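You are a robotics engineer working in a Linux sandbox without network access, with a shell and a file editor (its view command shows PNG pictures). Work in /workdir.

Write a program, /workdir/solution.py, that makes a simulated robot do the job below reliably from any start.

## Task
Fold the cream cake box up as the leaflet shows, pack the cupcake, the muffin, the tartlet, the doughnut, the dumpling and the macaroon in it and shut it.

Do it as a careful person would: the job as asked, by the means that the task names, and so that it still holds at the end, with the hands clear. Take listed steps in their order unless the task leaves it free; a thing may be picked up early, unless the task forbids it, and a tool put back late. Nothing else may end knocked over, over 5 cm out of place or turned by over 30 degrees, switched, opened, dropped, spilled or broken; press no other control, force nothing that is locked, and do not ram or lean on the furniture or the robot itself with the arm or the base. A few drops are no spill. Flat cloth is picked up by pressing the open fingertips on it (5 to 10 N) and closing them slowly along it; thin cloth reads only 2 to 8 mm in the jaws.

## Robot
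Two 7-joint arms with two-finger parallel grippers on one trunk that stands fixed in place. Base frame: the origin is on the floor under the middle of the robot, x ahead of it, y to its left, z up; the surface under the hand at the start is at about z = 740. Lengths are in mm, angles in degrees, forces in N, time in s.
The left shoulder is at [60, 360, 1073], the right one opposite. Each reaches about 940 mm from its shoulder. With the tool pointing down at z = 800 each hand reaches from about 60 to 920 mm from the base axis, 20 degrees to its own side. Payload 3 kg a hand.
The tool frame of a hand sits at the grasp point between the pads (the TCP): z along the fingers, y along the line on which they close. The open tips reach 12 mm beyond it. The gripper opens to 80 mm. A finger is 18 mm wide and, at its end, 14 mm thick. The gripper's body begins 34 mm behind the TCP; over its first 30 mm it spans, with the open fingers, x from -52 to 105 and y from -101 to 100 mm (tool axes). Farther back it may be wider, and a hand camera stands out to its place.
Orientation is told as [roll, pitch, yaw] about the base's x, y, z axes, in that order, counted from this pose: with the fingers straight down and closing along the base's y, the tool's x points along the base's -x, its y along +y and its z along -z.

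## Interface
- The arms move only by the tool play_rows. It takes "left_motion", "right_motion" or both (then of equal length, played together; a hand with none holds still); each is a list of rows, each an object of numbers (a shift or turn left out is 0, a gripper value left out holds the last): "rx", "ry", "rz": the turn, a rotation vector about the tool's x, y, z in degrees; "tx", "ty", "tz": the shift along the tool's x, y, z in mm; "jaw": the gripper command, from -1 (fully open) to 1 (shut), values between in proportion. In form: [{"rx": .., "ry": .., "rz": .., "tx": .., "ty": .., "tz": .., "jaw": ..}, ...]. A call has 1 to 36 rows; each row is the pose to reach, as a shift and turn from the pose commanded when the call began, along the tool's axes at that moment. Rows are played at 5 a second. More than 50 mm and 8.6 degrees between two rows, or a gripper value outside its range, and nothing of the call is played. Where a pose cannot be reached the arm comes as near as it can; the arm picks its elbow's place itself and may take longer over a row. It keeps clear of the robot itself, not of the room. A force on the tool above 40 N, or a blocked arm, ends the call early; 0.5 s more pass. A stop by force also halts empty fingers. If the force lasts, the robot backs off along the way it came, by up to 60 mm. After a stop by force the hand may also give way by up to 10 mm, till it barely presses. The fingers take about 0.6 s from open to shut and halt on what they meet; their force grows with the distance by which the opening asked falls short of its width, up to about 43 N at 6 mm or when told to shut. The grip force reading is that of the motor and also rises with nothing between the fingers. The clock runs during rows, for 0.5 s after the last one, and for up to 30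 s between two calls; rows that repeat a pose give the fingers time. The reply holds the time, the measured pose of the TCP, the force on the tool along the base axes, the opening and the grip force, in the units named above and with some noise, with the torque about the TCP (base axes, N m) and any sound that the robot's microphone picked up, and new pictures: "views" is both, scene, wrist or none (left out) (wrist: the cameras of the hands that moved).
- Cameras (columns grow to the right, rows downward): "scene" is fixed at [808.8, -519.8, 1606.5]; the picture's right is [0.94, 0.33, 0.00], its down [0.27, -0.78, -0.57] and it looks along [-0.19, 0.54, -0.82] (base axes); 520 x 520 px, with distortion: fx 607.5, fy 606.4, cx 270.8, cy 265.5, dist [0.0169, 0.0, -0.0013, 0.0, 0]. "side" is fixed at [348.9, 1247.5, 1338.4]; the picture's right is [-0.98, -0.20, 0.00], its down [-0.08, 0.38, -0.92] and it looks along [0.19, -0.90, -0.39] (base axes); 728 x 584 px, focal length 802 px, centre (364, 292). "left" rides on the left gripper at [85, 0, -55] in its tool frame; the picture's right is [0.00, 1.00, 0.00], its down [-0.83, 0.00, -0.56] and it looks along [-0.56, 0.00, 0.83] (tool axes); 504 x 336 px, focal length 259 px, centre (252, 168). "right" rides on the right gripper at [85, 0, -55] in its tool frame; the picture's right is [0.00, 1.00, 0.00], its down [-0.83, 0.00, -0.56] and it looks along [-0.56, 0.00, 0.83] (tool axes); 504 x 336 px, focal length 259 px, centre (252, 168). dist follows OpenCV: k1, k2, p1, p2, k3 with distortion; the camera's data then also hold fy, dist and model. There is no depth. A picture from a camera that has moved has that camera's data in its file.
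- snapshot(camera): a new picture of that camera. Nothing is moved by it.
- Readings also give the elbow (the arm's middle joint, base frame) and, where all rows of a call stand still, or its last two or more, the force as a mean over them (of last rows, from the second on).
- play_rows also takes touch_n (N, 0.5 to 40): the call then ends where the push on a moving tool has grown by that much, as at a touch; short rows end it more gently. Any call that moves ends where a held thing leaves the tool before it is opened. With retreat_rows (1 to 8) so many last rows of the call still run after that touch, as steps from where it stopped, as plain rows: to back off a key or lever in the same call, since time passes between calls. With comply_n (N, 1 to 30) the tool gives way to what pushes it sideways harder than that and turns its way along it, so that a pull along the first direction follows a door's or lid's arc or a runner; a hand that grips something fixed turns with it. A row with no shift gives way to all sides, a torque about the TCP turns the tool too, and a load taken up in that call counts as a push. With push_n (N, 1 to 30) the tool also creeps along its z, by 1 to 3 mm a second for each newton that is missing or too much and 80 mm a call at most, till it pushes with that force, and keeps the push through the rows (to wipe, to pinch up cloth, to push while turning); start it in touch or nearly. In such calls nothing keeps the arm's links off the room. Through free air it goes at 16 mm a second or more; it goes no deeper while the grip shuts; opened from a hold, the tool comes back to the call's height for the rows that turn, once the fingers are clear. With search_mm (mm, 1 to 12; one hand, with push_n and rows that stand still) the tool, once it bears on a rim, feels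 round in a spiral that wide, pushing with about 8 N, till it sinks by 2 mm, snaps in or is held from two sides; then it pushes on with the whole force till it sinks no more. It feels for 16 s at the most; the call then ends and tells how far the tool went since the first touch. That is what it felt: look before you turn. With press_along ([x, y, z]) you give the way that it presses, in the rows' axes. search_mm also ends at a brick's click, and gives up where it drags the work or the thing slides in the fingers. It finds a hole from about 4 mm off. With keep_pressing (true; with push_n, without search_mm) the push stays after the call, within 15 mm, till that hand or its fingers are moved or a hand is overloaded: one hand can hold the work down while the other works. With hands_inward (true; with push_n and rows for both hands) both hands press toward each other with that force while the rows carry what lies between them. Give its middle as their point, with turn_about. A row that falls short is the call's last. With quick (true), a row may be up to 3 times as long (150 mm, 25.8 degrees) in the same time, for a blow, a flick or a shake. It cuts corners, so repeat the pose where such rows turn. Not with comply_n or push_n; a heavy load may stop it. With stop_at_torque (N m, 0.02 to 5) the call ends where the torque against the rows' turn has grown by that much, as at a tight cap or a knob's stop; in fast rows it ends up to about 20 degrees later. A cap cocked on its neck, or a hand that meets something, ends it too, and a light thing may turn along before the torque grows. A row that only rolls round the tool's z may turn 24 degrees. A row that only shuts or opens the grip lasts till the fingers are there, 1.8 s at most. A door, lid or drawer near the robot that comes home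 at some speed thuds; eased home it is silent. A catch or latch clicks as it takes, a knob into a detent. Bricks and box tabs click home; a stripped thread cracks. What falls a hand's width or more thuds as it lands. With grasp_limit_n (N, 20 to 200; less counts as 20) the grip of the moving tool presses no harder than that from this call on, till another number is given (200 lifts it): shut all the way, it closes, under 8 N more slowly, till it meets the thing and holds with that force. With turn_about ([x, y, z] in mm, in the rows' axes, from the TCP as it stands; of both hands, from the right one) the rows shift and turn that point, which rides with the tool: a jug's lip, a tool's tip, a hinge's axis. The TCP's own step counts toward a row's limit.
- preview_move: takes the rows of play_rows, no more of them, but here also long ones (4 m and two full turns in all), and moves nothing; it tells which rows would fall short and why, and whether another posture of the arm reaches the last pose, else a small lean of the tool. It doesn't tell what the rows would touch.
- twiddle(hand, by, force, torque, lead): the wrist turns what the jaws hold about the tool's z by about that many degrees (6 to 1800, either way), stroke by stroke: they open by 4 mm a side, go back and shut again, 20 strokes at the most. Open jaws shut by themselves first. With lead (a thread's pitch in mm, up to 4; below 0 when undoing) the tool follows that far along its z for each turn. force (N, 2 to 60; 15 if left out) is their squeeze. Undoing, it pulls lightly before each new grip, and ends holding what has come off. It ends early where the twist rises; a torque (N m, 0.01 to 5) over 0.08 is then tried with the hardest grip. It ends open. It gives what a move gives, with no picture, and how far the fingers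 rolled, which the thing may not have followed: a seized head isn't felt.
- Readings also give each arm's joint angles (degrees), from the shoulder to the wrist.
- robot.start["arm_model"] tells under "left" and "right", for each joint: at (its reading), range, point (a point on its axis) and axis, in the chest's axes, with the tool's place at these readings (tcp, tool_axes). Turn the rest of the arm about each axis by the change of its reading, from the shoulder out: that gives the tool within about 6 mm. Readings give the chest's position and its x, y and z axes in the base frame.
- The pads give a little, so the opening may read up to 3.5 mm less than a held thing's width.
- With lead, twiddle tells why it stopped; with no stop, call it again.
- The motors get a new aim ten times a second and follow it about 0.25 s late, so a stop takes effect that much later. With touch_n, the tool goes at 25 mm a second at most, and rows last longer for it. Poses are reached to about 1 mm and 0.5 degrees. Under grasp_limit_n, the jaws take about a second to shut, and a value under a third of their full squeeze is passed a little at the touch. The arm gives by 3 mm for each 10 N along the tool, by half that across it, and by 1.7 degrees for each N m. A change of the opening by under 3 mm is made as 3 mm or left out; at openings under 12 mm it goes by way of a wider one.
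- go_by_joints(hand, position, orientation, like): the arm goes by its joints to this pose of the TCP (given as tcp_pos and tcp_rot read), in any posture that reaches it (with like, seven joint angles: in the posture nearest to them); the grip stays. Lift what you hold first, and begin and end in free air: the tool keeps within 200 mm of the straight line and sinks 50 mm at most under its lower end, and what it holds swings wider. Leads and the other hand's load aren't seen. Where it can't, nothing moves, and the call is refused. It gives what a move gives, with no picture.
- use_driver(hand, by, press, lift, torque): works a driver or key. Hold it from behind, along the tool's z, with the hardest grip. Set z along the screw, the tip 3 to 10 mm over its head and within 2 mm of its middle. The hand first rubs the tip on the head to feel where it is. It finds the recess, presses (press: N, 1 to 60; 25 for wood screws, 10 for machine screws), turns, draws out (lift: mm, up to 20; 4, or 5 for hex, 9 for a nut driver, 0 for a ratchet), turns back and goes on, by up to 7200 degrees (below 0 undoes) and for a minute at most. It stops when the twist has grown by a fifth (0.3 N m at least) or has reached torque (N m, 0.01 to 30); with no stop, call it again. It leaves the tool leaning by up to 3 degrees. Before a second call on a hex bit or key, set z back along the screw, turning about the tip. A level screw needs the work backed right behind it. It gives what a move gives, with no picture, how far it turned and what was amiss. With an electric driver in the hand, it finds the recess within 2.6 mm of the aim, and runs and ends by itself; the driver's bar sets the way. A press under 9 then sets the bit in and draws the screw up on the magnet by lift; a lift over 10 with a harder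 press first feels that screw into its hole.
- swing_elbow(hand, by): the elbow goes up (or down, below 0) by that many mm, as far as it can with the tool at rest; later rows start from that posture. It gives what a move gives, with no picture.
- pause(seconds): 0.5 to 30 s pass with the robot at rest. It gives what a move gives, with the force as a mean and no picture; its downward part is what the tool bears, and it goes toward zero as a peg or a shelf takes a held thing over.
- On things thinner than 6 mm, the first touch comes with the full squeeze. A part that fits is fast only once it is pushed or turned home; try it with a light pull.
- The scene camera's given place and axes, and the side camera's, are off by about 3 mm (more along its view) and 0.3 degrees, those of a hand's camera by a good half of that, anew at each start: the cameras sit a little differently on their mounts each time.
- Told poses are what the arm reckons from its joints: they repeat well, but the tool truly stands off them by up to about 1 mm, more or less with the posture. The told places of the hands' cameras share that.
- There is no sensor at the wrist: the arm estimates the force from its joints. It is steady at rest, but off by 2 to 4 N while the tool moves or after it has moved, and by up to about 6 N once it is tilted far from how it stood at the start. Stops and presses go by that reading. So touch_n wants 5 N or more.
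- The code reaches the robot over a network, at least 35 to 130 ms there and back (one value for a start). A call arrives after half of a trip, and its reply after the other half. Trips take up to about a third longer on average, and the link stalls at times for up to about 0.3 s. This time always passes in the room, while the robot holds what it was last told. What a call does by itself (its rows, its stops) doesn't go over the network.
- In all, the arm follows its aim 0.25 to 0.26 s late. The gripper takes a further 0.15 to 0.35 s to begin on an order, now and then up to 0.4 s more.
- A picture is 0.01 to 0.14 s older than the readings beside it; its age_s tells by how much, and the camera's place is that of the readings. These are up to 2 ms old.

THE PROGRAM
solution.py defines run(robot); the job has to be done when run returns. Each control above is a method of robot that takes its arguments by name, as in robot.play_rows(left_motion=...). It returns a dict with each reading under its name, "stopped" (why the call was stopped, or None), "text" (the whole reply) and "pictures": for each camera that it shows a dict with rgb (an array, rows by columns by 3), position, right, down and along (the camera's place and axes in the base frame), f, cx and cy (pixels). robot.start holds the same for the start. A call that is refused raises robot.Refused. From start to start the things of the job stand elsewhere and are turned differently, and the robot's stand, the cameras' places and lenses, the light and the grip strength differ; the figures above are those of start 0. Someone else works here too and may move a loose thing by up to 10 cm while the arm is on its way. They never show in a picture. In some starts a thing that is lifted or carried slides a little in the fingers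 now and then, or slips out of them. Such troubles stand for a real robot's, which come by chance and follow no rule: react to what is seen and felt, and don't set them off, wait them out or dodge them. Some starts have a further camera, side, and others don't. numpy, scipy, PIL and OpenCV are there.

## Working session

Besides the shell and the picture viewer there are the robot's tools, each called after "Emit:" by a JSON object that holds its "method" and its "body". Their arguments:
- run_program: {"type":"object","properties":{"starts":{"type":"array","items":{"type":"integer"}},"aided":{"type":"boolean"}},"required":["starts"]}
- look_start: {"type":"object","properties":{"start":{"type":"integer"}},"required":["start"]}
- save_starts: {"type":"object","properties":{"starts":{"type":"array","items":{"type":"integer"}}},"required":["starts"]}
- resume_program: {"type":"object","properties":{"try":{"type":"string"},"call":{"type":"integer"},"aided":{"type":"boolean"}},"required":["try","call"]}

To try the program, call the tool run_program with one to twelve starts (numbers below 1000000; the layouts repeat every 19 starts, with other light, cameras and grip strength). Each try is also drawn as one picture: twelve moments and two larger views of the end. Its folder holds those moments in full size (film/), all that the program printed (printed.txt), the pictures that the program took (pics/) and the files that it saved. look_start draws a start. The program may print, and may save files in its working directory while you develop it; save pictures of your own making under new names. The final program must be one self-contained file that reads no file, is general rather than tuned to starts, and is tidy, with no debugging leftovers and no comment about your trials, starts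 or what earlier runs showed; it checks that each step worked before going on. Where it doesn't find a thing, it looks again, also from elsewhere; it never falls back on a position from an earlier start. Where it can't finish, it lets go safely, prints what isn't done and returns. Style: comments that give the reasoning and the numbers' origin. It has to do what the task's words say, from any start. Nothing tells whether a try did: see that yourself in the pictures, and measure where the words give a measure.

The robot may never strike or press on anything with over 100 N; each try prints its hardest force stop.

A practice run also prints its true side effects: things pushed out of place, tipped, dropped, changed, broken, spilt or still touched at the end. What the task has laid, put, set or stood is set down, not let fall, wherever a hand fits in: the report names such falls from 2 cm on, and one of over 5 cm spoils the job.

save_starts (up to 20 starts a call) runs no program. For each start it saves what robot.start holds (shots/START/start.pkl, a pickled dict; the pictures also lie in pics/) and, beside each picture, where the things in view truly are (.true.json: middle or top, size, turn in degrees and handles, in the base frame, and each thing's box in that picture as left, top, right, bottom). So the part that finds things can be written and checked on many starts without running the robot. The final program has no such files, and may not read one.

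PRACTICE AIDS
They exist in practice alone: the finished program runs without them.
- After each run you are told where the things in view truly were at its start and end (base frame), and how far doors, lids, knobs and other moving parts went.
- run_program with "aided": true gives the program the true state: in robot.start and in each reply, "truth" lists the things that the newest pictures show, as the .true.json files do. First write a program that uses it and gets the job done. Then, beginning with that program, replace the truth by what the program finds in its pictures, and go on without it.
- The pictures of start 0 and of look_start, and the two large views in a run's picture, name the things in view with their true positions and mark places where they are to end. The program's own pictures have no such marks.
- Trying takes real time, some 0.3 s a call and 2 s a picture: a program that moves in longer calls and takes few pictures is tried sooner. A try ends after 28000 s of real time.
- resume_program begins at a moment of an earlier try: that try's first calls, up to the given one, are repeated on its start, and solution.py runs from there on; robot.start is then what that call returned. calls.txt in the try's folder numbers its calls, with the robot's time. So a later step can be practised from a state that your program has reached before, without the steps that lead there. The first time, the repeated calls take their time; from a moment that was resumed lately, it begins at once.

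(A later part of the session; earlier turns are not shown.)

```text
Setback: stopped in row 2 (right hand): the force on the tool passed its limit at 40 N (the readings are from after the stop); the commanded pose is now the measured one
Setback: the inner wall sticks
Setback: the inner wall sticks
The box is folded, packed and shut.

start 458: the program ran to its end; ended at 1402 s after 848 calls; force stops 1, the hardest at 40 N; side effects: none; picture: runs/145_start458/film.png
truly, at the start (base frame, mm): cream cake box middle [508.0, 101.0, 741.0], turned 3.0 degrees; cupcake middle [413.0, -88.0, 754.0], turned 136.0 degrees; cream cake box inside top [508.0, 103.0, 743.0], turned 3.0 degrees; muffin middle [713.0, -21.0, 755.0], turned 141.0 degrees; tartlet middle [433.0, -195.0, 752.0], turned -25.0 degrees; doughnut middle [570.0, -135.0, 754.0], turned 98.0 degrees; dumpling middle [720.0, 69.0, 755.0], turned 6.0 degrees; macaroon middle [654.0, -188.0, 755.0], turned 100.0 degrees; cream cake box right lid wing middle [609.0, 300.0, 741.0], turned to 0.0 degrees (shut 90.0, open 0.0); cream cake box right back ear middle [624.0, 204.0, 741.0], turned to 0.0 degrees (shut 90.0, open 0.0); cream cake box lid middle [499.0, 292.0, 741.0], turned to 0.0 degrees (shut 90.0, open 0.0); cream cake box back wall middle [503.0, 199.0, 741.0], turned to -0.0 degrees (shut 90.0, open 0.0); cream cake box lid flap middle [494.0, 380.0, 741.0], turned to 0.0 degrees (shut 90.0, open 0.0); cream cake box right side middle [629.0, 107.0, 741.0], turned to 0.0 degrees (shut 90.0, open 0.0); leaflet middle [886.0, 132.0, 873.0], turned -88.0 degrees; cream cake box left lid wing middle [388.0, 289.0, 741.0], turned to 0.0 degrees (shut 90.0, open 0.0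)
truly, at the end (base frame, mm): cream cake box middle [517.0, 167.0, 741.0], turned -2.0 degrees; cupcake middle [463.0, 200.0, 757.0], turned 134.0 degrees; cream cake box inside top [517.0, 169.0, 743.0], turned -2.0 degrees; muffin middle [572.0, 196.0, 758.0], turned 140.0 degrees; tartlet middle [570.0, 143.0, 755.0], turned -25.0 degrees; doughnut middle [516.0, 146.0, 757.0], turned 98.0 degrees; dumpling middle [520.0, 200.0, 758.0], turned 5.0 degrees; macaroon middle [465.0, 148.0, 758.0], turned 100.0 degrees; cream cake box back wall middle [519.0, 245.0, 763.0], turned to 87.4 degrees (shut 90.0, open 0.0); cream cake box left back ear middle [444.0, 243.0, 763.0], turned to 89.3 degrees (shut 90.0, open 0.0); cream cake box right back ear middle [593.0, 239.0, 763.0], turned to 89.3 degrees (shut 90.0, open 0.0); cream cake box wall top middle [515.0, 94.0, 785.0], turned to 85.2 degrees (shut 90.0, open 0.0); cream cake box lid middle [517.0, 174.0, 782.0], turned to 94.7 degrees (shut 90.0, open 0.0); cream cake box front wall middle [515.0, 90.0, 763.0], turned to 89.3 degrees (shut 90.0, open 0.0); cream cake box inner wall middle [515.0, 97.0, 764.0], turned to 93.8 degrees (shut 90.0, open 0.0); cream cake box lid flap middle [515.0, 102.0, 762.0], turned to 84.9 degrees (shut 90.0, open 0.0)
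truly, parts that move: cream cake box right lid wing turns from 90 (shut) to 0 (open) degrees: 0 at the start, 0 to 164.3 on the way, 94 at the end; cream cake box right back ear turns from 90 (shut) to 0 (open) degrees: 0 at the start, -17.5 to 140.7 on the way, 89.3 at the end; cream cake box lid turns from 90 (shut) to 0 (open) degrees: 0 at the start, -2.1 to 94.7 on the way, 94.7 at the end; cream cake box back wall turns from 90 (shut) to 0 (open) degrees: -0 at the start, -0.1 to 90.6 on the way, 87.4 at the end; cream cake box lid flap turns from 90 (shut) to 0 (open) degrees: 0 at the start, -0.6 to 111.1 on the way, 84.9 at the end; cream cake box right side turns from 90 (shut) to 0 (open) degrees: 0 at the start, 0 to 149.7 on the way, 89.5 at the end; cream cake box left lid wing turns from 90 (shut) to 0 (open) degrees: 0 at the start, 0 to 163.2 on the way, 90 at the end; cream cake box left back ear turns from 90 (shut) to 0 (open) degrees: 0 at the start, -52.6 to 141 on the way, 89.3 at the end
Setback: stopped in row 32 (left hand): the force on the tool passed its limit at 40 N (the readings are from after the stop); the commanded pose is now the measured one
Setback: a pose was out of reach
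Setback: a pose was out of reach
The box is folded, packed and shut.
```

```bash
cd /workdir; ls; ls -d runs/145* 2>/dev/null || find . -maxdepth 3 -name "145*"
```

```text
__pycache__
dev
pics
runs
shots
solution.py
src
start0
runs/145_start405
runs/145_start410
runs/145_start413
runs/145_start414
runs/145_start422
runs/145_start423
runs/145_start425
runs/145_start440
runs/145_start453
runs/145_start454
runs/145_start455
runs/145_start458
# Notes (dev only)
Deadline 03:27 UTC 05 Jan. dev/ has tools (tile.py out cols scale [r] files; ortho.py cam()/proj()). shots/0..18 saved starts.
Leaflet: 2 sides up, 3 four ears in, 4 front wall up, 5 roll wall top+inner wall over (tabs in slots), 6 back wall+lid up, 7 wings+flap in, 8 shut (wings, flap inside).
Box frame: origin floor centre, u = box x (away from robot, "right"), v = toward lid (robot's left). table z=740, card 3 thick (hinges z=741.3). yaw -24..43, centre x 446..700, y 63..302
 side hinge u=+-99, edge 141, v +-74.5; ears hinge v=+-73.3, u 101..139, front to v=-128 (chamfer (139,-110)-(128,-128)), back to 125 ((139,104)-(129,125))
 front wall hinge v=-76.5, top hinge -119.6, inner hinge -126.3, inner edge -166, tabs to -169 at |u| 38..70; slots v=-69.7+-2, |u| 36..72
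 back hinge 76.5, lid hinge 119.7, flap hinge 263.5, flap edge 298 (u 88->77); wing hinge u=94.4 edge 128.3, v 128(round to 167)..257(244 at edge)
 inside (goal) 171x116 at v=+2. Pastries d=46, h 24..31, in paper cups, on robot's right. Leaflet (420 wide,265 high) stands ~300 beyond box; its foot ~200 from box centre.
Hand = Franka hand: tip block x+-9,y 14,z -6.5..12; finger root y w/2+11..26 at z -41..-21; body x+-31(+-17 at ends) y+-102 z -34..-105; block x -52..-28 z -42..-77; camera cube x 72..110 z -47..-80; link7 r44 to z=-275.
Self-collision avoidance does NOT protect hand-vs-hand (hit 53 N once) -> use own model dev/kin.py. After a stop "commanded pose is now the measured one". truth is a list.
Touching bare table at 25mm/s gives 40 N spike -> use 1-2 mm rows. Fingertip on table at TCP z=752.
Top view (dev/top.py): leaflet can be 45 mm from right side; pastries 10 mm from front tabs or beside right side (start 2); table edge 0-120 mm from left side.
When a row falls short (self-collision margin ~42 mm in my sphere model) commanded pose becomes the reached one.
Exp: closed finger x-face pushing edge 8N + lift => slips (only 3 deg). Blank creeps under one-point hold.
Right arm reach (vertical tool) ~800 from its shoulder (60,-360): often can't reach far/back part of box -> prefer ONE-hand methods.
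```

```bash
cd /workdir; cat src/g_fold.py src/j_job.py
```

```text
# ---------------------------------------------------------------------------- folding
PRESS = 26             # N with which one hand pins the card while the other folds
JAW_STEP = 3.2         # the jaws make no smaller moves
SPAN = 76              # opening at which one pad works an edge while the other finger rests behind the crease
LOOP = 12              # radius of the circles in which the box is moved to turn it
ROLL_OPENING = 28
# These three creases' angles on the way. The inner wall has to curl first: coming in low, it drags the ears along.
ROLL = [(15, 14, 6), (18, 24, 11), (20, 38, 13), (24, 52, 13), (28, 66, 12), (40, 64, 10), (52, 62, 9), (64, 60, 8),
        (74, 60, 8), (82, 62, 8), (86, 72, 9), (88, 82, 10)]
# What they may spring back to if the tabs miss their slots: by `overbend`, less what their weight takes off.
SPRUNG = list(product((33, 47), (56,), (10, 35, 61)))


def overbend(rest):
    """Creases keep 63 % of the bend beyond their first 7 degrees, if it is held for some seconds."""
    return rest / 0.63 + 7.4


def fork(box, name, spot, heading, flip, bite, sink):
    """An open hand with one pad at a spot on a panel's free edge, `bite` mm of it below that edge.

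    The other fingertip keeps the card down behind the crease, `sink` mm deep; while it presses, the
    jaws close so that it needn't slide. With no sink it rides in the air instead.
    """
    reach = SPAN + FINGER / 2
    edge = box.place(name, [spot], 0)[0]
    line = edge - box.place(PANELS[name].parent, [spot - reach * np.array(cos_sin(heading))], CARD - (sink or 0))[0]
    roll = np.degrees(np.arcsin(unit(line)[2]) - np.arcsin(bite / np.linalg.norm(line)))
    c, s = cos_sin(-3 if sink is None else min(roll, 14 if bite else 11))
    out = unit(line * [1, 1, 0])
    across, down = c * out + s * UP, s * out - c * UP
    opening = SPAN - JAW_STEP * round((reach - line @ across) / JAW_STEP) * ((sink or 0) > 0)
    R = np.column_stack([np.cross(flip * across, down), flip * across, down])
    return Pose(edge + (bite - TIP) * down - opening / 2 * across, R, opening)


def tongs(box, name, along, back, flip, bite, squeeze):
    """An open hand astride a crease: one fingertip presses the card down `back` mm behind it, and
    the other pad reaches `bite` mm past the panel's free edge."""
    panel, reach = PANELS[name], SPAN + FINGER / 2
    spot = (panel.hinge + panel.length * panel.out + along * np.cross(UP, panel.out))[:2]
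    edge = box.place(name, [spot], 0)[0]
    anchor = box.place(panel.parent, [spot - (panel.length + back) * panel.out[:2]], CARD - 5)[0]
    out, ray = box.axes @ panel.out, box.frame(name)[0] @ panel.out
    down, bite = -UP, min(bite, edge[2] - TABLE - 3) if ray @ out > 0 else bite
    for _ in range(4):
        lip = edge + bite * (down if down @ out > -ray @ out else -ray)
        across = unit(lip - anchor)
        down = across[2] * out - (across @ out) * UP
    opening = SPAN - JAW_STEP * round((reach - (lip - anchor) @ across + squeeze) / JAW_STEP)
    R = np.column_stack([np.cross(flip * across, down), flip * across, down])
    return Pose(lip - TIP * down - (opening + squeeze) / 2 * across, R, opening)


def behind(box, name, along, R, bite, clear=0.0):
    """Shut fingertips behind a rising panel: `bite` mm below its edge at first, on its outer face beyond upright."""
    panel, out = PANELS[name], box.axes @ PANELS[name].out
    ray, across = box.frame(name)[0] @ panel.out, np.cross(UP, out)
    c, s = ray @ out, ray[2]
    face = s * out - c * UP
    edge = box.crease(name)[0] + along * across + panel.length * ray + CARD / 2 * face
    corners = np.array(list(product((-HALF_FINGER, HALF_FINGER), (-FINGER, FINGER), (TIP,)))) @ R.T
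    if c >= 0:
        # While the panel is low it takes some squeeze for friction to lift it.
        lead = ((corners - bite * R[:, 2]) @ out).min() + np.interp(c, (0.35, 0.85), (0, 3))
        return Pose(edge + (clear - lead) * out - (min(bite, edge[2] - TABLE - 3) + corners[:, 2].min()) * UP, R, 0)
    lead = corners[np.argmin(corners @ face)]
    return Pose(edge - bite * ray + clear * face - lead + (lead @ across) * across, R, 0)


def behind_ear(box, name, R, lean, angle, clear=0.0):
    """Shut fingertips against an ear's outer face, 38 mm from its crease.

    A push higher up would tip the side inward and dig the ear's end into the card. So the tool leans
    till the tips lead the fingers' wider roots, and they rise as they go, which keeps that end up.
    """
    middle, out, inward = box.crease(name)
    c, s = cos_sin(angle)
    inward = unit(inward * [1, 1, 0])
    ray, face = c * out + s * inward, s * out - c * inward
    R = turn(np.cross(UP, face), lean) @ R
    u, v, _ = box.local(middle)
    corners = np.array(list(product((-HALF_FINGER, HALF_FINGER), (-FINGER, FINGER), (0,)))) @ R.T
    root = box.point(np.sign(u) * 101, v, np.interp(angle, (15, 90, 145), (7, 20, 15)))
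    point = root + 38 * ray + ((corners @ face).max() + CARD / 2 + clear) * face
    return Pose(point - TIP * R[:, 2] - corners[:, 2].min() * UP, R, 0)


def roller(box, R, angles, clear=0.0):
    """Parted fingers, one behind the other, with the first one's back against the inner wall's edge."""
    box, ahead = box.bent(dict(zip(FRONT, angles))), box.heading(90)
    if sum(angles) < 90:
        spot = box.place('inner wall', [(0, -167)], 0)[0] + 7 * R[:, 2]
    else:
        spot = box.place('inner wall', [(0, -159)], 0)[0]
    return Pose(spot - TIP * R[:, 2] - (ROLL_OPENING / 2 + FINGER + clear) * ahead, R, ROLL_OPENING)


def stirrup(box, R, angle, clear=0.0, opening=60):
    """Parted fingers that lean back, so that the rear pad gets behind the front wall while the other
    finger stays beyond the inner wall. Once that has been bent, it no longer pulls the front wall up."""
    tool = turn(box.heading(0), np.interp(angle, (50, 90), (32, 18))) @ R
    ahead = np.sign(tool[:, 1] @ box.heading(90)) * tool[:, 1]
    corner = box.bent({'front wall': angle}).place('front wall', [(0, -119.6)], 0)[0]
    lip = corner + 7 * (tool[:, 2] if angle < 65 else -unit(corner - box.point(0, -78)))
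    return Pose(lip - TIP * tool[:, 2] + (opening / 2 - clear) * ahead, tool, opening)


def astride_wall(box, R, z, opening, pitch=0, lean=0):
    """Fingertips at that height, with the outer pad on the upright front wall; folded double, that is 9.5 mm thick."""
    tool = turn(box.heading(180), lean) @ R @ turn([0, 1, 0], pitch)
    return Pose(box.point(0, -78.3 + max(opening, 9.5) / 2, z) - TIP * tool[:, 2], tool, opening)


def hovering(pose):
    return at_height(pose, max(pose.p[2] + 15, TABLE + HOVER + TIP))


class Folder(Watcher):
    """The strokes that fold the card. In each, one hand pins the card down and the other works."""
    lockings = 0                            # how often the front wall has been pinched and pressed home

    def placings(self, gain):
        """Yields distinct placings, the roomiest first, to which the box can be slid and that are better by `gain`."""
        rim = self.box.local(self.box.rim(25))
        leaflet, pastries = KDTree(self.leaflet[:, :2]), KDTree(self.loose + [(0, 0)])
        inward = np.array([unit([-y, x]) for x, y in np.roll(self.table, -1, 0) - self.table])
        now = np.r_[self.box.origin[:2], self.box.yaw]

        def gaps(placing):
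            points = placed(rim, *placing)[:, :2]
            return np.array([leaflet.query(points)[0].min(), pastries.query(points)[0].min() - CUP,
                             (points @ inward.T - (self.table * inward).sum(1)).min(),
                             np.linalg.norm(points - self.arms['left'].shoulder[:2], axis=1).min()])

        def cost(placing):
            # A palm overhangs the edge that it works by 70 mm, a pair of fingers by 60. The right arm
            # reaches 790 mm with the tool upright, and the left one has little play within 300 mm.
            far = np.linalg.norm(placing[:2] - self.arms['right'].shoulder[:2])
            cramped = np.maximum(np.r_[[100, 65, 15, 315] - gaps(placing), far - 690], 0) / [25, 15, 15, 25, 50]
            return cramped @ cramped + (wrap(placing[2]) / 15) ** 2 + np.linalg.norm(placing - now) / 150

        steps = np.arange(-160, 161, 20)
        placings = now + grid(steps, steps, np.arange(-48, 49, 8))
        costs = np.array([cost(placing) for placing in placings])
        least = np.minimum([12, 12, -20, 0], gaps(now) - [2, 2, 15, 0])
        given = [now]
        for goal in placings[np.argsort(costs)[:(costs < cost(now) - gain).sum()]]:
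            distinct = np.linalg.norm((given - goal) * [1, 1, 3], axis=1).min() > 35
            if distinct and all((gaps(placing) >= least).all() for placing in np.linspace(now, goal, 16)):
                given.append(goal)
                yield goal

    def slide(self, placing):
        """Rubber grips the card better than the table does, so two fingertips on the floor take the box along."""
        now = np.r_[self.box.origin[:2], self.box.yaw]
        # The floor rubs on the table farther out than the fingertips do, so it turns only while it glides:
        # a degree takes about 14 mm. What the way lacks of that is made up by small circles.
        straight = np.linalg.norm((placing - now)[:2])
        loops = np.ceil(max(0, 14 * abs(placing[2] - now[2]) - straight) / (2 * np.pi * LOOP))
        shares = np.linspace(0, 1, int((straight + 2 * np.pi * LOOP * loops) / 5) + 2)
        boxes = [Box(*now + k * (placing - now) + LOOP * min(1, 2 * loops * min(k, 1 - k)) * np.r_[cos_sin(360 * loops * k), 0])
                 for k in shares]
        options = []
        for hand, yaw, pitch in product(HANDS, range(0, 360, 45), (0, 15)):
            way = [tip_at(box.point(0, 15, CARD), upright(box.yaw + yaw, pitch), 70) for box in boxes]
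            if hand_gap(way[0], self.standing()) > 2:
                options.append(Option(hand, way[::4] + way[-1:], pitch / 20, way))
        options = self.in_reach(self.clear_of_things(options, self.leaflet))[0]
        if not options:
            raise Setback('no hand can slide the box')
        hand, _, _, way = min(options, key=lambda option: option.cost)
        sink = self.arms[hand].give(way[0].p, -10 * UP)
        self.travel(OTHER[hand], self.home(OTHER[hand], self.aim[OTHER[hand]]))
        self.travel(hand, hovering(way[0]))
        self.confirm(hand)
        self.move(hand, [shifted(pose, sink) for pose in way] + [shifted(way[-1], z * UP) for z in (-3, 0, 5, 15)])
        self.box = Box(*placing, self.box.angles)

    def holds(self, moving):
        """Ways to pin the card with shut fingertips: on the floor, or where that is too near, on a flat wall beside it."""
        rows = (-60, -30, 0, 30, 60)
        spots = list(product((-80, -45, 0, 45, 80), rows))
        for side, s in (('left side', -1), ('right side', 1)):
            if side not in moving and not self.box.angles[side]:
                spots += [(120 * s, v) for v in rows]
        for name, v in (('front wall', -105), ('back wall', 105)):
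            if max(moving.values()) >= 90 and name not in moving and not self.box.angles[name]:
                spots += [(u, v) for u in (-70, 0, 70)]
        options = []
        for spot, yaw, pitch in product(spots, range(0, 360, 30), (-17, 0, 20, 35)):
            pose = tip_at(self.box.point(*spot, CARD), upright(self.box.yaw + yaw, pitch), 0)
            options += [Option(hand, [pose, hovering(pose)], abs(pitch) / 40, spot) for hand in HANDS]
        return options

    def press(self, hold):
        """The arm's stiffness changes with its posture, so the second half of the press goes by the force felt."""
        hand, pose = hold.hand, hold.poses[0]
        sink = self.arms[hand].give(pose.p, -PRESS / 2 * UP)
        self.holder = hold
        self.move(hand, [shifted(pose, UP * z) for z in (6, 3)] + [shifted(pose, sink * k) for k in np.linspace(0, 1, 4)])
        if self.force(hand)[2] < PRESS / 4:
            raise Setback('the card is not pinned')
        self.move(hand, [shifted(pose, sink * min(2, PRESS / self.force(hand)[2]))], 2)

    def part_way(self, moving, k):
        return {name: self.box.angles[name] + k * (angle - self.box.angles[name]) for name, angle in moving.items()}

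    def rehearsed(self, pairs, spare):
        """Yields the pairs that the arms can manage with so many mm to spare, with the moves there and at work."""
        for stroke, hold in pairs:
            legs = self.legs({hold.hand: shifted(hold.poses[0], UP * 12), stroke.hand: stroke.poses[0]})
            # The arms lean toward each other as they work, and the card may shift.
            nearer = spare * unit(hold.poses[0].p - stroke.poses[-1].p)
            work = [(hold.hand, hold.poses[:1]), (stroke.hand, [shifted(pose, nearer) for pose in stroke.poses + stroke.poses[:1]])]
            if legs and self.rehearse(legs + work):
                yield stroke, hold, legs, work

    def find_room(self, strokes, holds, pair_cost, boxes):
        """Slides the box to where one of the strokes can be done."""
        def pairs_at(placing):
            there = [Box(*placing, box.angles) for box in boxes]
            R = there[0].axes @ self.box.axes.T
            moved = [[x._replace(poses=[Pose(there[0].point(*self.box.local(p)), R @ tool, w) for p, tool, w in x.poses])
                      for x in options] for options in (strokes, holds)]
            return list(islice(self.pairs(*moved, pair_cost, there), 4))

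        now = np.r_[self.box.origin[:2], self.box.yaw]
        # A slide may fall short by a third, so if possible that much of it should do.
        for (share, spare), placing in product(((0.65, 22), (1, 7)), islice(self.placings(-25), 60)):
            if pairs_at(now + share * (placing - now)) and any(self.rehearsed(pairs_at(placing), spare)):
                return self.slide(placing)

    def set_up(self, strokes, moving, pair_cost, holds=None):
        """Pins the card with one hand and brings the other one over the start of the best stroke."""
        boxes = [self.box.bent(self.part_way(moving, k)) for k in (0, 0.5, 0.75, 1)]
        holds = holds or self.holds(moving)
        pairs = list(islice(self.pairs(strokes, holds, pair_cost, boxes), 12))
        for stroke, hold, legs, work in chain(self.rehearsed(pairs, 22), self.rehearsed(pairs, 7)):
            self.follow(legs)
            # An arm that holds still no longer takes its elbow out of the way.
            if self.rehearse(work[1:]):
                self.press(hold)
                if self.strike_off(self.confirm(stroke.hand)):
                    raise Setback('a pastry has been moved')
                self.guesses = [self.part_way(moving, k) for k in np.linspace(0.08, 1, 12)]
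                return stroke
        self.find_room(strokes, holds, pair_cost, boxes)
        raise Setback('the hands found no room at the ' + next(iter(moving)))

    def lean_in(self, hand, out, wanted):
        """Both arms are springy, so they lean toward each other until the force is there."""
< truncated lines 254-331 >
...- b.how[1]) / 40) ** 2)
        self.move(hand, self.rows(hand, [pose_at(how, start, 9)], 20)
                  + [pose_at(how, start, 4)] + [pose_at(how, angle) for angle in np.linspace(start, peak, 50)])
        self.move(hand, [shifted(self.aim[hand], self.aim[hand].p - self.pose(hand).p)], 1.5)    # as far as the arm has given
        self.wait(5)
        self.move(hand, [pose_at(how, a) for a in np.linspace(peak, 95, 6)[1:]] + [pose_at(how, 70, 6)], 20)

    def fold_side(self, name):
        s = PANELS[name].out[0]
        if self.box.angles[name] < 18:
            self.pry(name, [((142 * s, v), 90 - 90 * s) for v in range(-60, 61, 15)], {name: 55})
        else:
            self.push_over(name, 151)

    def fold_ear(self, name, rest):
        now, peak = self.box.angles[name], overbend(rest)
        # The danger is greatest half way, so that is where the fingers' flat face should meet the ear.
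        ahead = self.box.bent({name: 55}).frame(name)[0][:, 2]
        strokes = []
        for hand, yaw, lean, sway in product(HANDS, range(0, 360, 30), (8, 15), (0, 12, 24, 34)):
            R = turn(self.box.heading(0 if hand == 'right' else 180), sway) @ upright(self.box.yaw + yaw)
            start, *way = (behind_ear(self.box, name, R, lean, *at) for at in ((now, 14), (55, 0), (peak, 0)))
            # 33 mm up, at the ear's top, each finger stands out 9 mm more than at its tip.
            _, across, down = unit(ahead * [1, 1, 0]) @ way[0].R
            lead = 33 * down - 9 * abs(across)
            if lead > 0:
                strokes.append(Option(hand, [hovering(start), start] + way, max(0, 6 - lead) / 2 + sway / 12, (R, lean)))
        hand, _, _, how = self.set_up(strokes, {name: peak}, lambda a, b: np.linalg.norm(a.poses[1].p - b.poses[0].p) / 300)
        self.move(hand, [behind_ear(self.box, name, *how, now, 14)], 20)
        self.move(hand, [behind_ear(self.box, name, *how, angle) for angle in np.linspace(now, peak, 15)], touch_n=20)
        self.wait(4)
        self.move(hand, [behind_ear(self.box, name, *how, angle, 2) for angle in np.linspace(peak, rest - 15, 5)[1:]], 20)

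    def roll_front(self):
        """Curls the inner wall over the ears while the front wall rises, then pinches the two together."""
        def way(R):
            if now[0] > 22 and sum(now) > 115:
                rise = [stirrup(self.box, R, angle) for angle in np.linspace(now[0], 90, 8)]
                return [stirrup(self.box, R, now[0], 8)] + rise + [stirrup(self.box, R, 90, 0, 36)] * 3
            return [roller(self.box, R, now, 8)] + [roller(self.box, R, x) for x in [now] + ROLL if sum(x) >= sum(now)]

        now = [self.box.angles[name] for name in FRONT]
        strokes = []
        for hand, yaw in product(HANDS, (0, 180)):
            R = upright(self.box.yaw + yaw)
            poses = way(R)
            strokes.append(Option(hand, [hovering(poses[0]), poses[0], poses[-6], astride_wall(self.box, R, 10, ROLL_OPENING)], 0, R))
        hand, _, _, R = self.set_up(strokes, dict(zip(FRONT, LOCKED)), lambda a, b: abs(b.how[0]) / 30 + b.how[1] / 100)
        self.guesses += [dict(zip(FRONT, angles)) for angles in ROLL + SPRUNG]
        self.move(hand, way(R)[:1], 12)
        self.move(hand, way(R), 14)
        self.curl_under(hand, R)
        self.lock_front(hand, R)

    def curl_under(self, hand, R):
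        """The inner wall drags the ears along until they slip back from under it. They need time for that, so
        the hand goes down in short steps, and eases off if they stick."""
        z = 41
        for _ in range(32):
            # The front wall may lean out by 10 degrees, so the outer finger keeps off until it is past its top.
            off = np.interp(z, (26, 38), (0, 4 * JAW_STEP))
            self.move(hand, [shifted(astride_wall(self.box, R, z, ROLL_OPENING + off), off * self.box.heading(-90))], 1.6)
            if z == 3:
                return
            # The wall between the fingers now keeps the box in place. Its jerks would only jar the other hand.
            if self.pose(hand).p[2] < TABLE + TIP + 42:
                self.let_go()
            z = 50 if self.force(hand)[2] > 24 else max(3, z - (3 if z > 27 else 4.6))
        raise Setback('the inner wall sticks')

    def lock_front(self, hand, R):
        def at(*where):
            return astride_wall(self.box, R, *where)

        # The tabs ride on the floor, so the inner wall has to rise by 3 mm between the pads. Rocking lets it.
        self.move(hand, [at(7, opening) for opening in (20, 13) for _ in range(4)])
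        for _ in range(4):
            self.move(hand, [at(7, 6.6, pitch) for pitch in (0, 0, 4, 8, 4, 0, -4, -8, -4, 0, 0)])
            if self.pose(hand).w < 10.5:
                break
        # The tabs are now over their slots. As the hand pulls down and leans inward by 10 degrees,
        # the inner pad sinks 2 mm more than the outer one and takes them in.
        self.move(hand, [at(-1, 6.6, 0, lean) for lean in (0, 0, 2, 4, 6, 8, 10, 10, 7, 4, 0, 0)], 2)
        self.move(hand, [at(4, 12)] * 4 + [at(8, 24)] * 4, 3)
        self.move(hand, [at(58, 24)] * 2 + [at(58, 0)] * 4, 15)
        # A press on the top seats them, each with a click.
        for force in (25, 32):
            self.move(hand, [shifted(at(46, 0), self.arms[hand].give(self.aim[hand].p, -force * UP))] * 3, 2)
            if self.clicks >= len(TABS):
                break
        self.move(hand, [at(55, 0)], 4)
        self.lockings += 1

    def locked(self):
        """Tabs that miss their slots may stick on the floor for minutes and keep the wall up, so their clicks
        are the proof. In case those went unheard, three whole goes count as well."""
        return self.box.angles['front wall'] >= 80 and (self.clicks >= len(TABS) or self.lockings >= 3)

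    def hoist_front(self):
        """Pulls the front wall up by the inner wall. Where that has risen alone, a push would only lay it over."""
        def pose_at(R, angle, opening):
            corner = self.box.bent({'front wall': angle}).place('front wall', [(0, -119.6)])[0]
            return Pose(corner + 28 * UP + opening / 7 * self.box.heading(-90), R, opening)

        now, strokes = self.box.angles['front wall'], []
        for hand, yaw in product(HANDS, (0, 180)):
            first = pose_at(upright(self.box.yaw + yaw), now, SPAN)
            strokes.append(Option(hand, [hovering(first), first, pose_at(first.R, 66, 30)], 0, first.R))
        hand, _, _, R = self.set_up(strokes, dict(zip(FRONT, (66, 24, 0))), lambda a, b: abs(b.how[0]) / 30)
        self.move(hand, [pose_at(R, now, opening) for opening in np.r_[SPAN, SPAN:1:-10, 1, 1, 1]], 12)
        self.move(hand, [pose_at(R, angle, 1) for angle in np.r_[now:66:3, [66] * 10, 66:44:-4]] + [pose_at(R, 44, 50)] * 4)

    def fold_front(self):
        wall, top, inner = (self.box.angles[name] for name in FRONT)
        if wall < 22 and self.edge_height('inner wall', (0, -167.6)) < 14:
            self.pry('inner wall', [((u, -167.6), -90) for u in (0, -20, 20)], dict(zip(FRONT, (30, 24, 12))))
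        elif wall < 22 and top + inner > wall + 15:
            self.hoist_front()
        else:
            self.roll_front()

    def flex_back(self, hand, spots, peak, end, holds=None):
        """Pinches an upright panel at one of these spots and swings it up about the back crease, then down to `end`."""
        def pose_at(how, angle, opening):
            spot, R = how
            # The panel pivots between the pads, by 42 degrees at the most.
            return Pose(hinge + turn(axis, angle) @ (spot - hinge), turn(axis, angle * max(0, 1 - 42 / peak)) @ R, opening)

        hinge, axis, strokes = self.box.point(0, 76.5), self.box.heading(0 if hand == 'left' else 180), []
        for spot, yaw, lean in product(spots, (90, 270), (3, -2, -12)):
            how = spot, turn(axis, lean) @ upright(self.box.yaw + yaw)
            first = pose_at(how, 0, 24)
            strokes.append(Option(hand, [hovering(first), first, pose_at(how, peak, 0)], abs(lean) / 6, how))
        how = self.set_up(strokes, {'back wall': max(8, end)}, lambda a, b: (90 - b.how[1]) / 50, holds).how
        self.guesses += [{'back wall': angle, 'lid': 0} for angle in range(10, 30, 2)]
        self.move(hand, [pose_at(how, 0, 24)] * 2 + [pose_at(how, 0, 1)] * 5, 12)
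        self.move(hand, [pose_at(how, angle, 1) for angle in np.r_[2:peak:2, [peak] * 8, peak:end:-4, end]])
        self.move(hand, [pose_at(how, end, 24)] * 4)

    def tip_tray(self):
        """Breaks the back crease by tipping the tray up while the back wall is pinned; the lid then hovers.
        Lifted by its far end, the lid might give way at its own crease instead."""
        holds = [Option('left', [pose, hovering(pose)], 0, (u, 90)) for u, pitch in product((-17, 17), (41, 44))
                 for pose in [tip_at(self.box.point(u, 90, CARD), upright(self.box.yaw + 90, pitch), 0)]]
        self.flex_back('right', [self.box.point(u, -44, 43) for u in (-99, 99)], 42, 1, holds)

    def lift_by_wing(self, peak, end):
        """Once the wings stand, they are the handles by which the lid is raised."""
        self.flex_back('left', [self.box.place(side + ' lid wing', [(u, 220)])[0] for side, u in zip(HANDS, (-126, 126))], peak, end)

    def pinch_over(self, name, along, peak):
        """Overbends a wing between the jaws, so that no sideways push can swivel the box."""
        def pose_at(how, angle):
            box = self.box.bent({name: angle, 'back wall': 0, 'lid': 0})
            return tongs(box, name, along, back, *how, np.interp(angle, (start, start + 15, 110), (0, 7, 4)))

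        def ready(how):
            return shifted(pose_at(how, start), 4 * self.box.axes @ PANELS[name].out)._replace(w=80)

        start = self.box.angles[name]
        back = SPAN + 3 - PANELS[name].length * cos_sin(start)[0]
        # A deeper bite needs more force but less roll, of which the wrist has little near the shoulder.
        strokes = [Option(hand, [shifted(ready(how), 60 * UP), ready(how), pose_at(how, 115), pose_at(how, peak)], how[1] / 3, how)
                   for hand in HANDS for how in product((1, -1), (10, 14, 18))]
        hand, _, _, how = self.set_up(strokes, {name: peak, 'back wall': 0}, lambda a, b: abs(b.how[0]) / 40 + abs(b.how[1]) / 60)
        self.move(hand, [ready(how)], 15)
        self.move(hand, [pose_at(how, angle) for angle in np.linspace(start, peak, 34)])
        self.wait(4)
        self.move(hand, [shifted(self.aim[hand], z * UP) for z in (3, 8, 16, 30, 55)])

    def fold_on_lid(self, name):
        """Wings and flap are too short to be lifted flat. With the lid hovering, a pad gets under them."""
        s = PANELS[name].out[0]
        # A wing is taken at its corner and pushed toward the tray, since only there the other hand finds room.
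        spots = [((129.8 * s, 244), 90 - 46 * s)] if s else [((u, 299), 90) for u in (0, -50, 50)]
        if s and self.box.angles[name] > 25:
            self.pinch_over(name, -25 * s, 171)         # the arm gives by 10 degrees of that
        elif self.edge_height(name, spots[0][0]) >= 8:
            self.pry(name, spots, {name: 75, 'back wall': 0, 'lid': 0})
        elif s:
            self.tip_tray()
        else:
            self.lift_by_wing(36, 4)

# ---------------------------------------------------------------------------- the job
class Job(Shutter):
    def keep_looking(self, look):
        for _ in range(3):
            try:
                return look()
            except Setback as setback:
                print('Looking again:', setback)
        raise Unfinished('the work cannot be seen')

    def attempt(self, stroke, *arguments):
        try:
            stroke(*arguments)
        except Setback as setback:
            print('Setback:', setback)
        self.keep_looking(self.look)

    def until(self, done, what, stroke, *arguments, tries=12):
        """Repeats a stroke until it is seen to have worked."""
        for _ in range(tries):
            if not done():
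                self.attempt(stroke, *arguments)
        if not done():
            raise Unfinished(what)

    def fold(self, name, enough, stroke, *arguments):
        self.until(lambda: self.box.angles[name] >= enough, f'the {name} does not stay folded', stroke, *arguments)

    def withdraw(self):
        """Lets go, and takes each hand straight up as far as it will go."""
        for hand in HANDS:
            with suppress(Setback):
                pose = self.aim[hand]._replace(w=min(80, self.pose(hand).w + 8))
                self.move(hand, [pose] * 4 + [at_height(pose, max(pose.p[2], TABLE + 230))], 10)

    def make_room(self):
        for _ in range(3):
            placing = next(self.placings(1.5), None)
            if placing is None:
                break
            self.attempt(self.slide, placing)

    def fold_up(self):
        if self.box.angles['front wall'] < 80:
            self.make_room()
            # A side that stands would be in the way of the hand that holds while the other one is lifted.
            for enough, name in product((18, 77), ('right side', 'left side')):
                self.fold(name, enough, self.fold_side, name)
                if 77 <= self.box.angles[name] < 84:        # leaning out, it would hold its ears up into the inner wall's way
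                    self.attempt(self.fold_side, name)
            # Ears left a little open are pushed home by their wall and so lie close against it.
            for (end, rest), side in product((('front', 77), ('back', 84)), HANDS):
                self.fold(f'{side} {end} ear', rest - 15, self.fold_ear, f'{side} {end} ear', rest)
            self.until(self.locked, 'the front wall does not lock', self.fold_front, tries=18)
        self.make_room()
        # A wing that leans out by over 5 degrees lands on the side's edge, and its angle is seen to 3 degrees.
        for side in HANDS:
            self.fold(side + ' lid wing', 88, self.fold_on_lid, side + ' lid wing')
        # The lid has no catch. It is held by its flap's spring against the inner wall, so that is bent only half way.
        self.fold('lid flap', 30, self.fold_on_lid, 'lid flap')
        # Let go at once, the lid falls back far enough to be out of the way of the packing.
        self.until(lambda: self.box.slope() > 30, 'the lid does not rise', self.raise_lid, 102, 0.5)

    def pack(self):
        self.until(lambda: len(self.boxed) == PASTRIES, 'some pastries are not in the box', self.pack_one, tries=3 * PASTRIES)

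    def shut(self):
        # Held well past upright, both creases take a set, which leaves less spring for the flap to hold.
        for _ in range(3):
            if self.box.slope() < 56:
                self.attempt(self.raise_lid, 134, 4)
        self.until(lambda: self.box.slope() > 178, 'the lid does not stay shut', self.shut_lid, tries=4)
```

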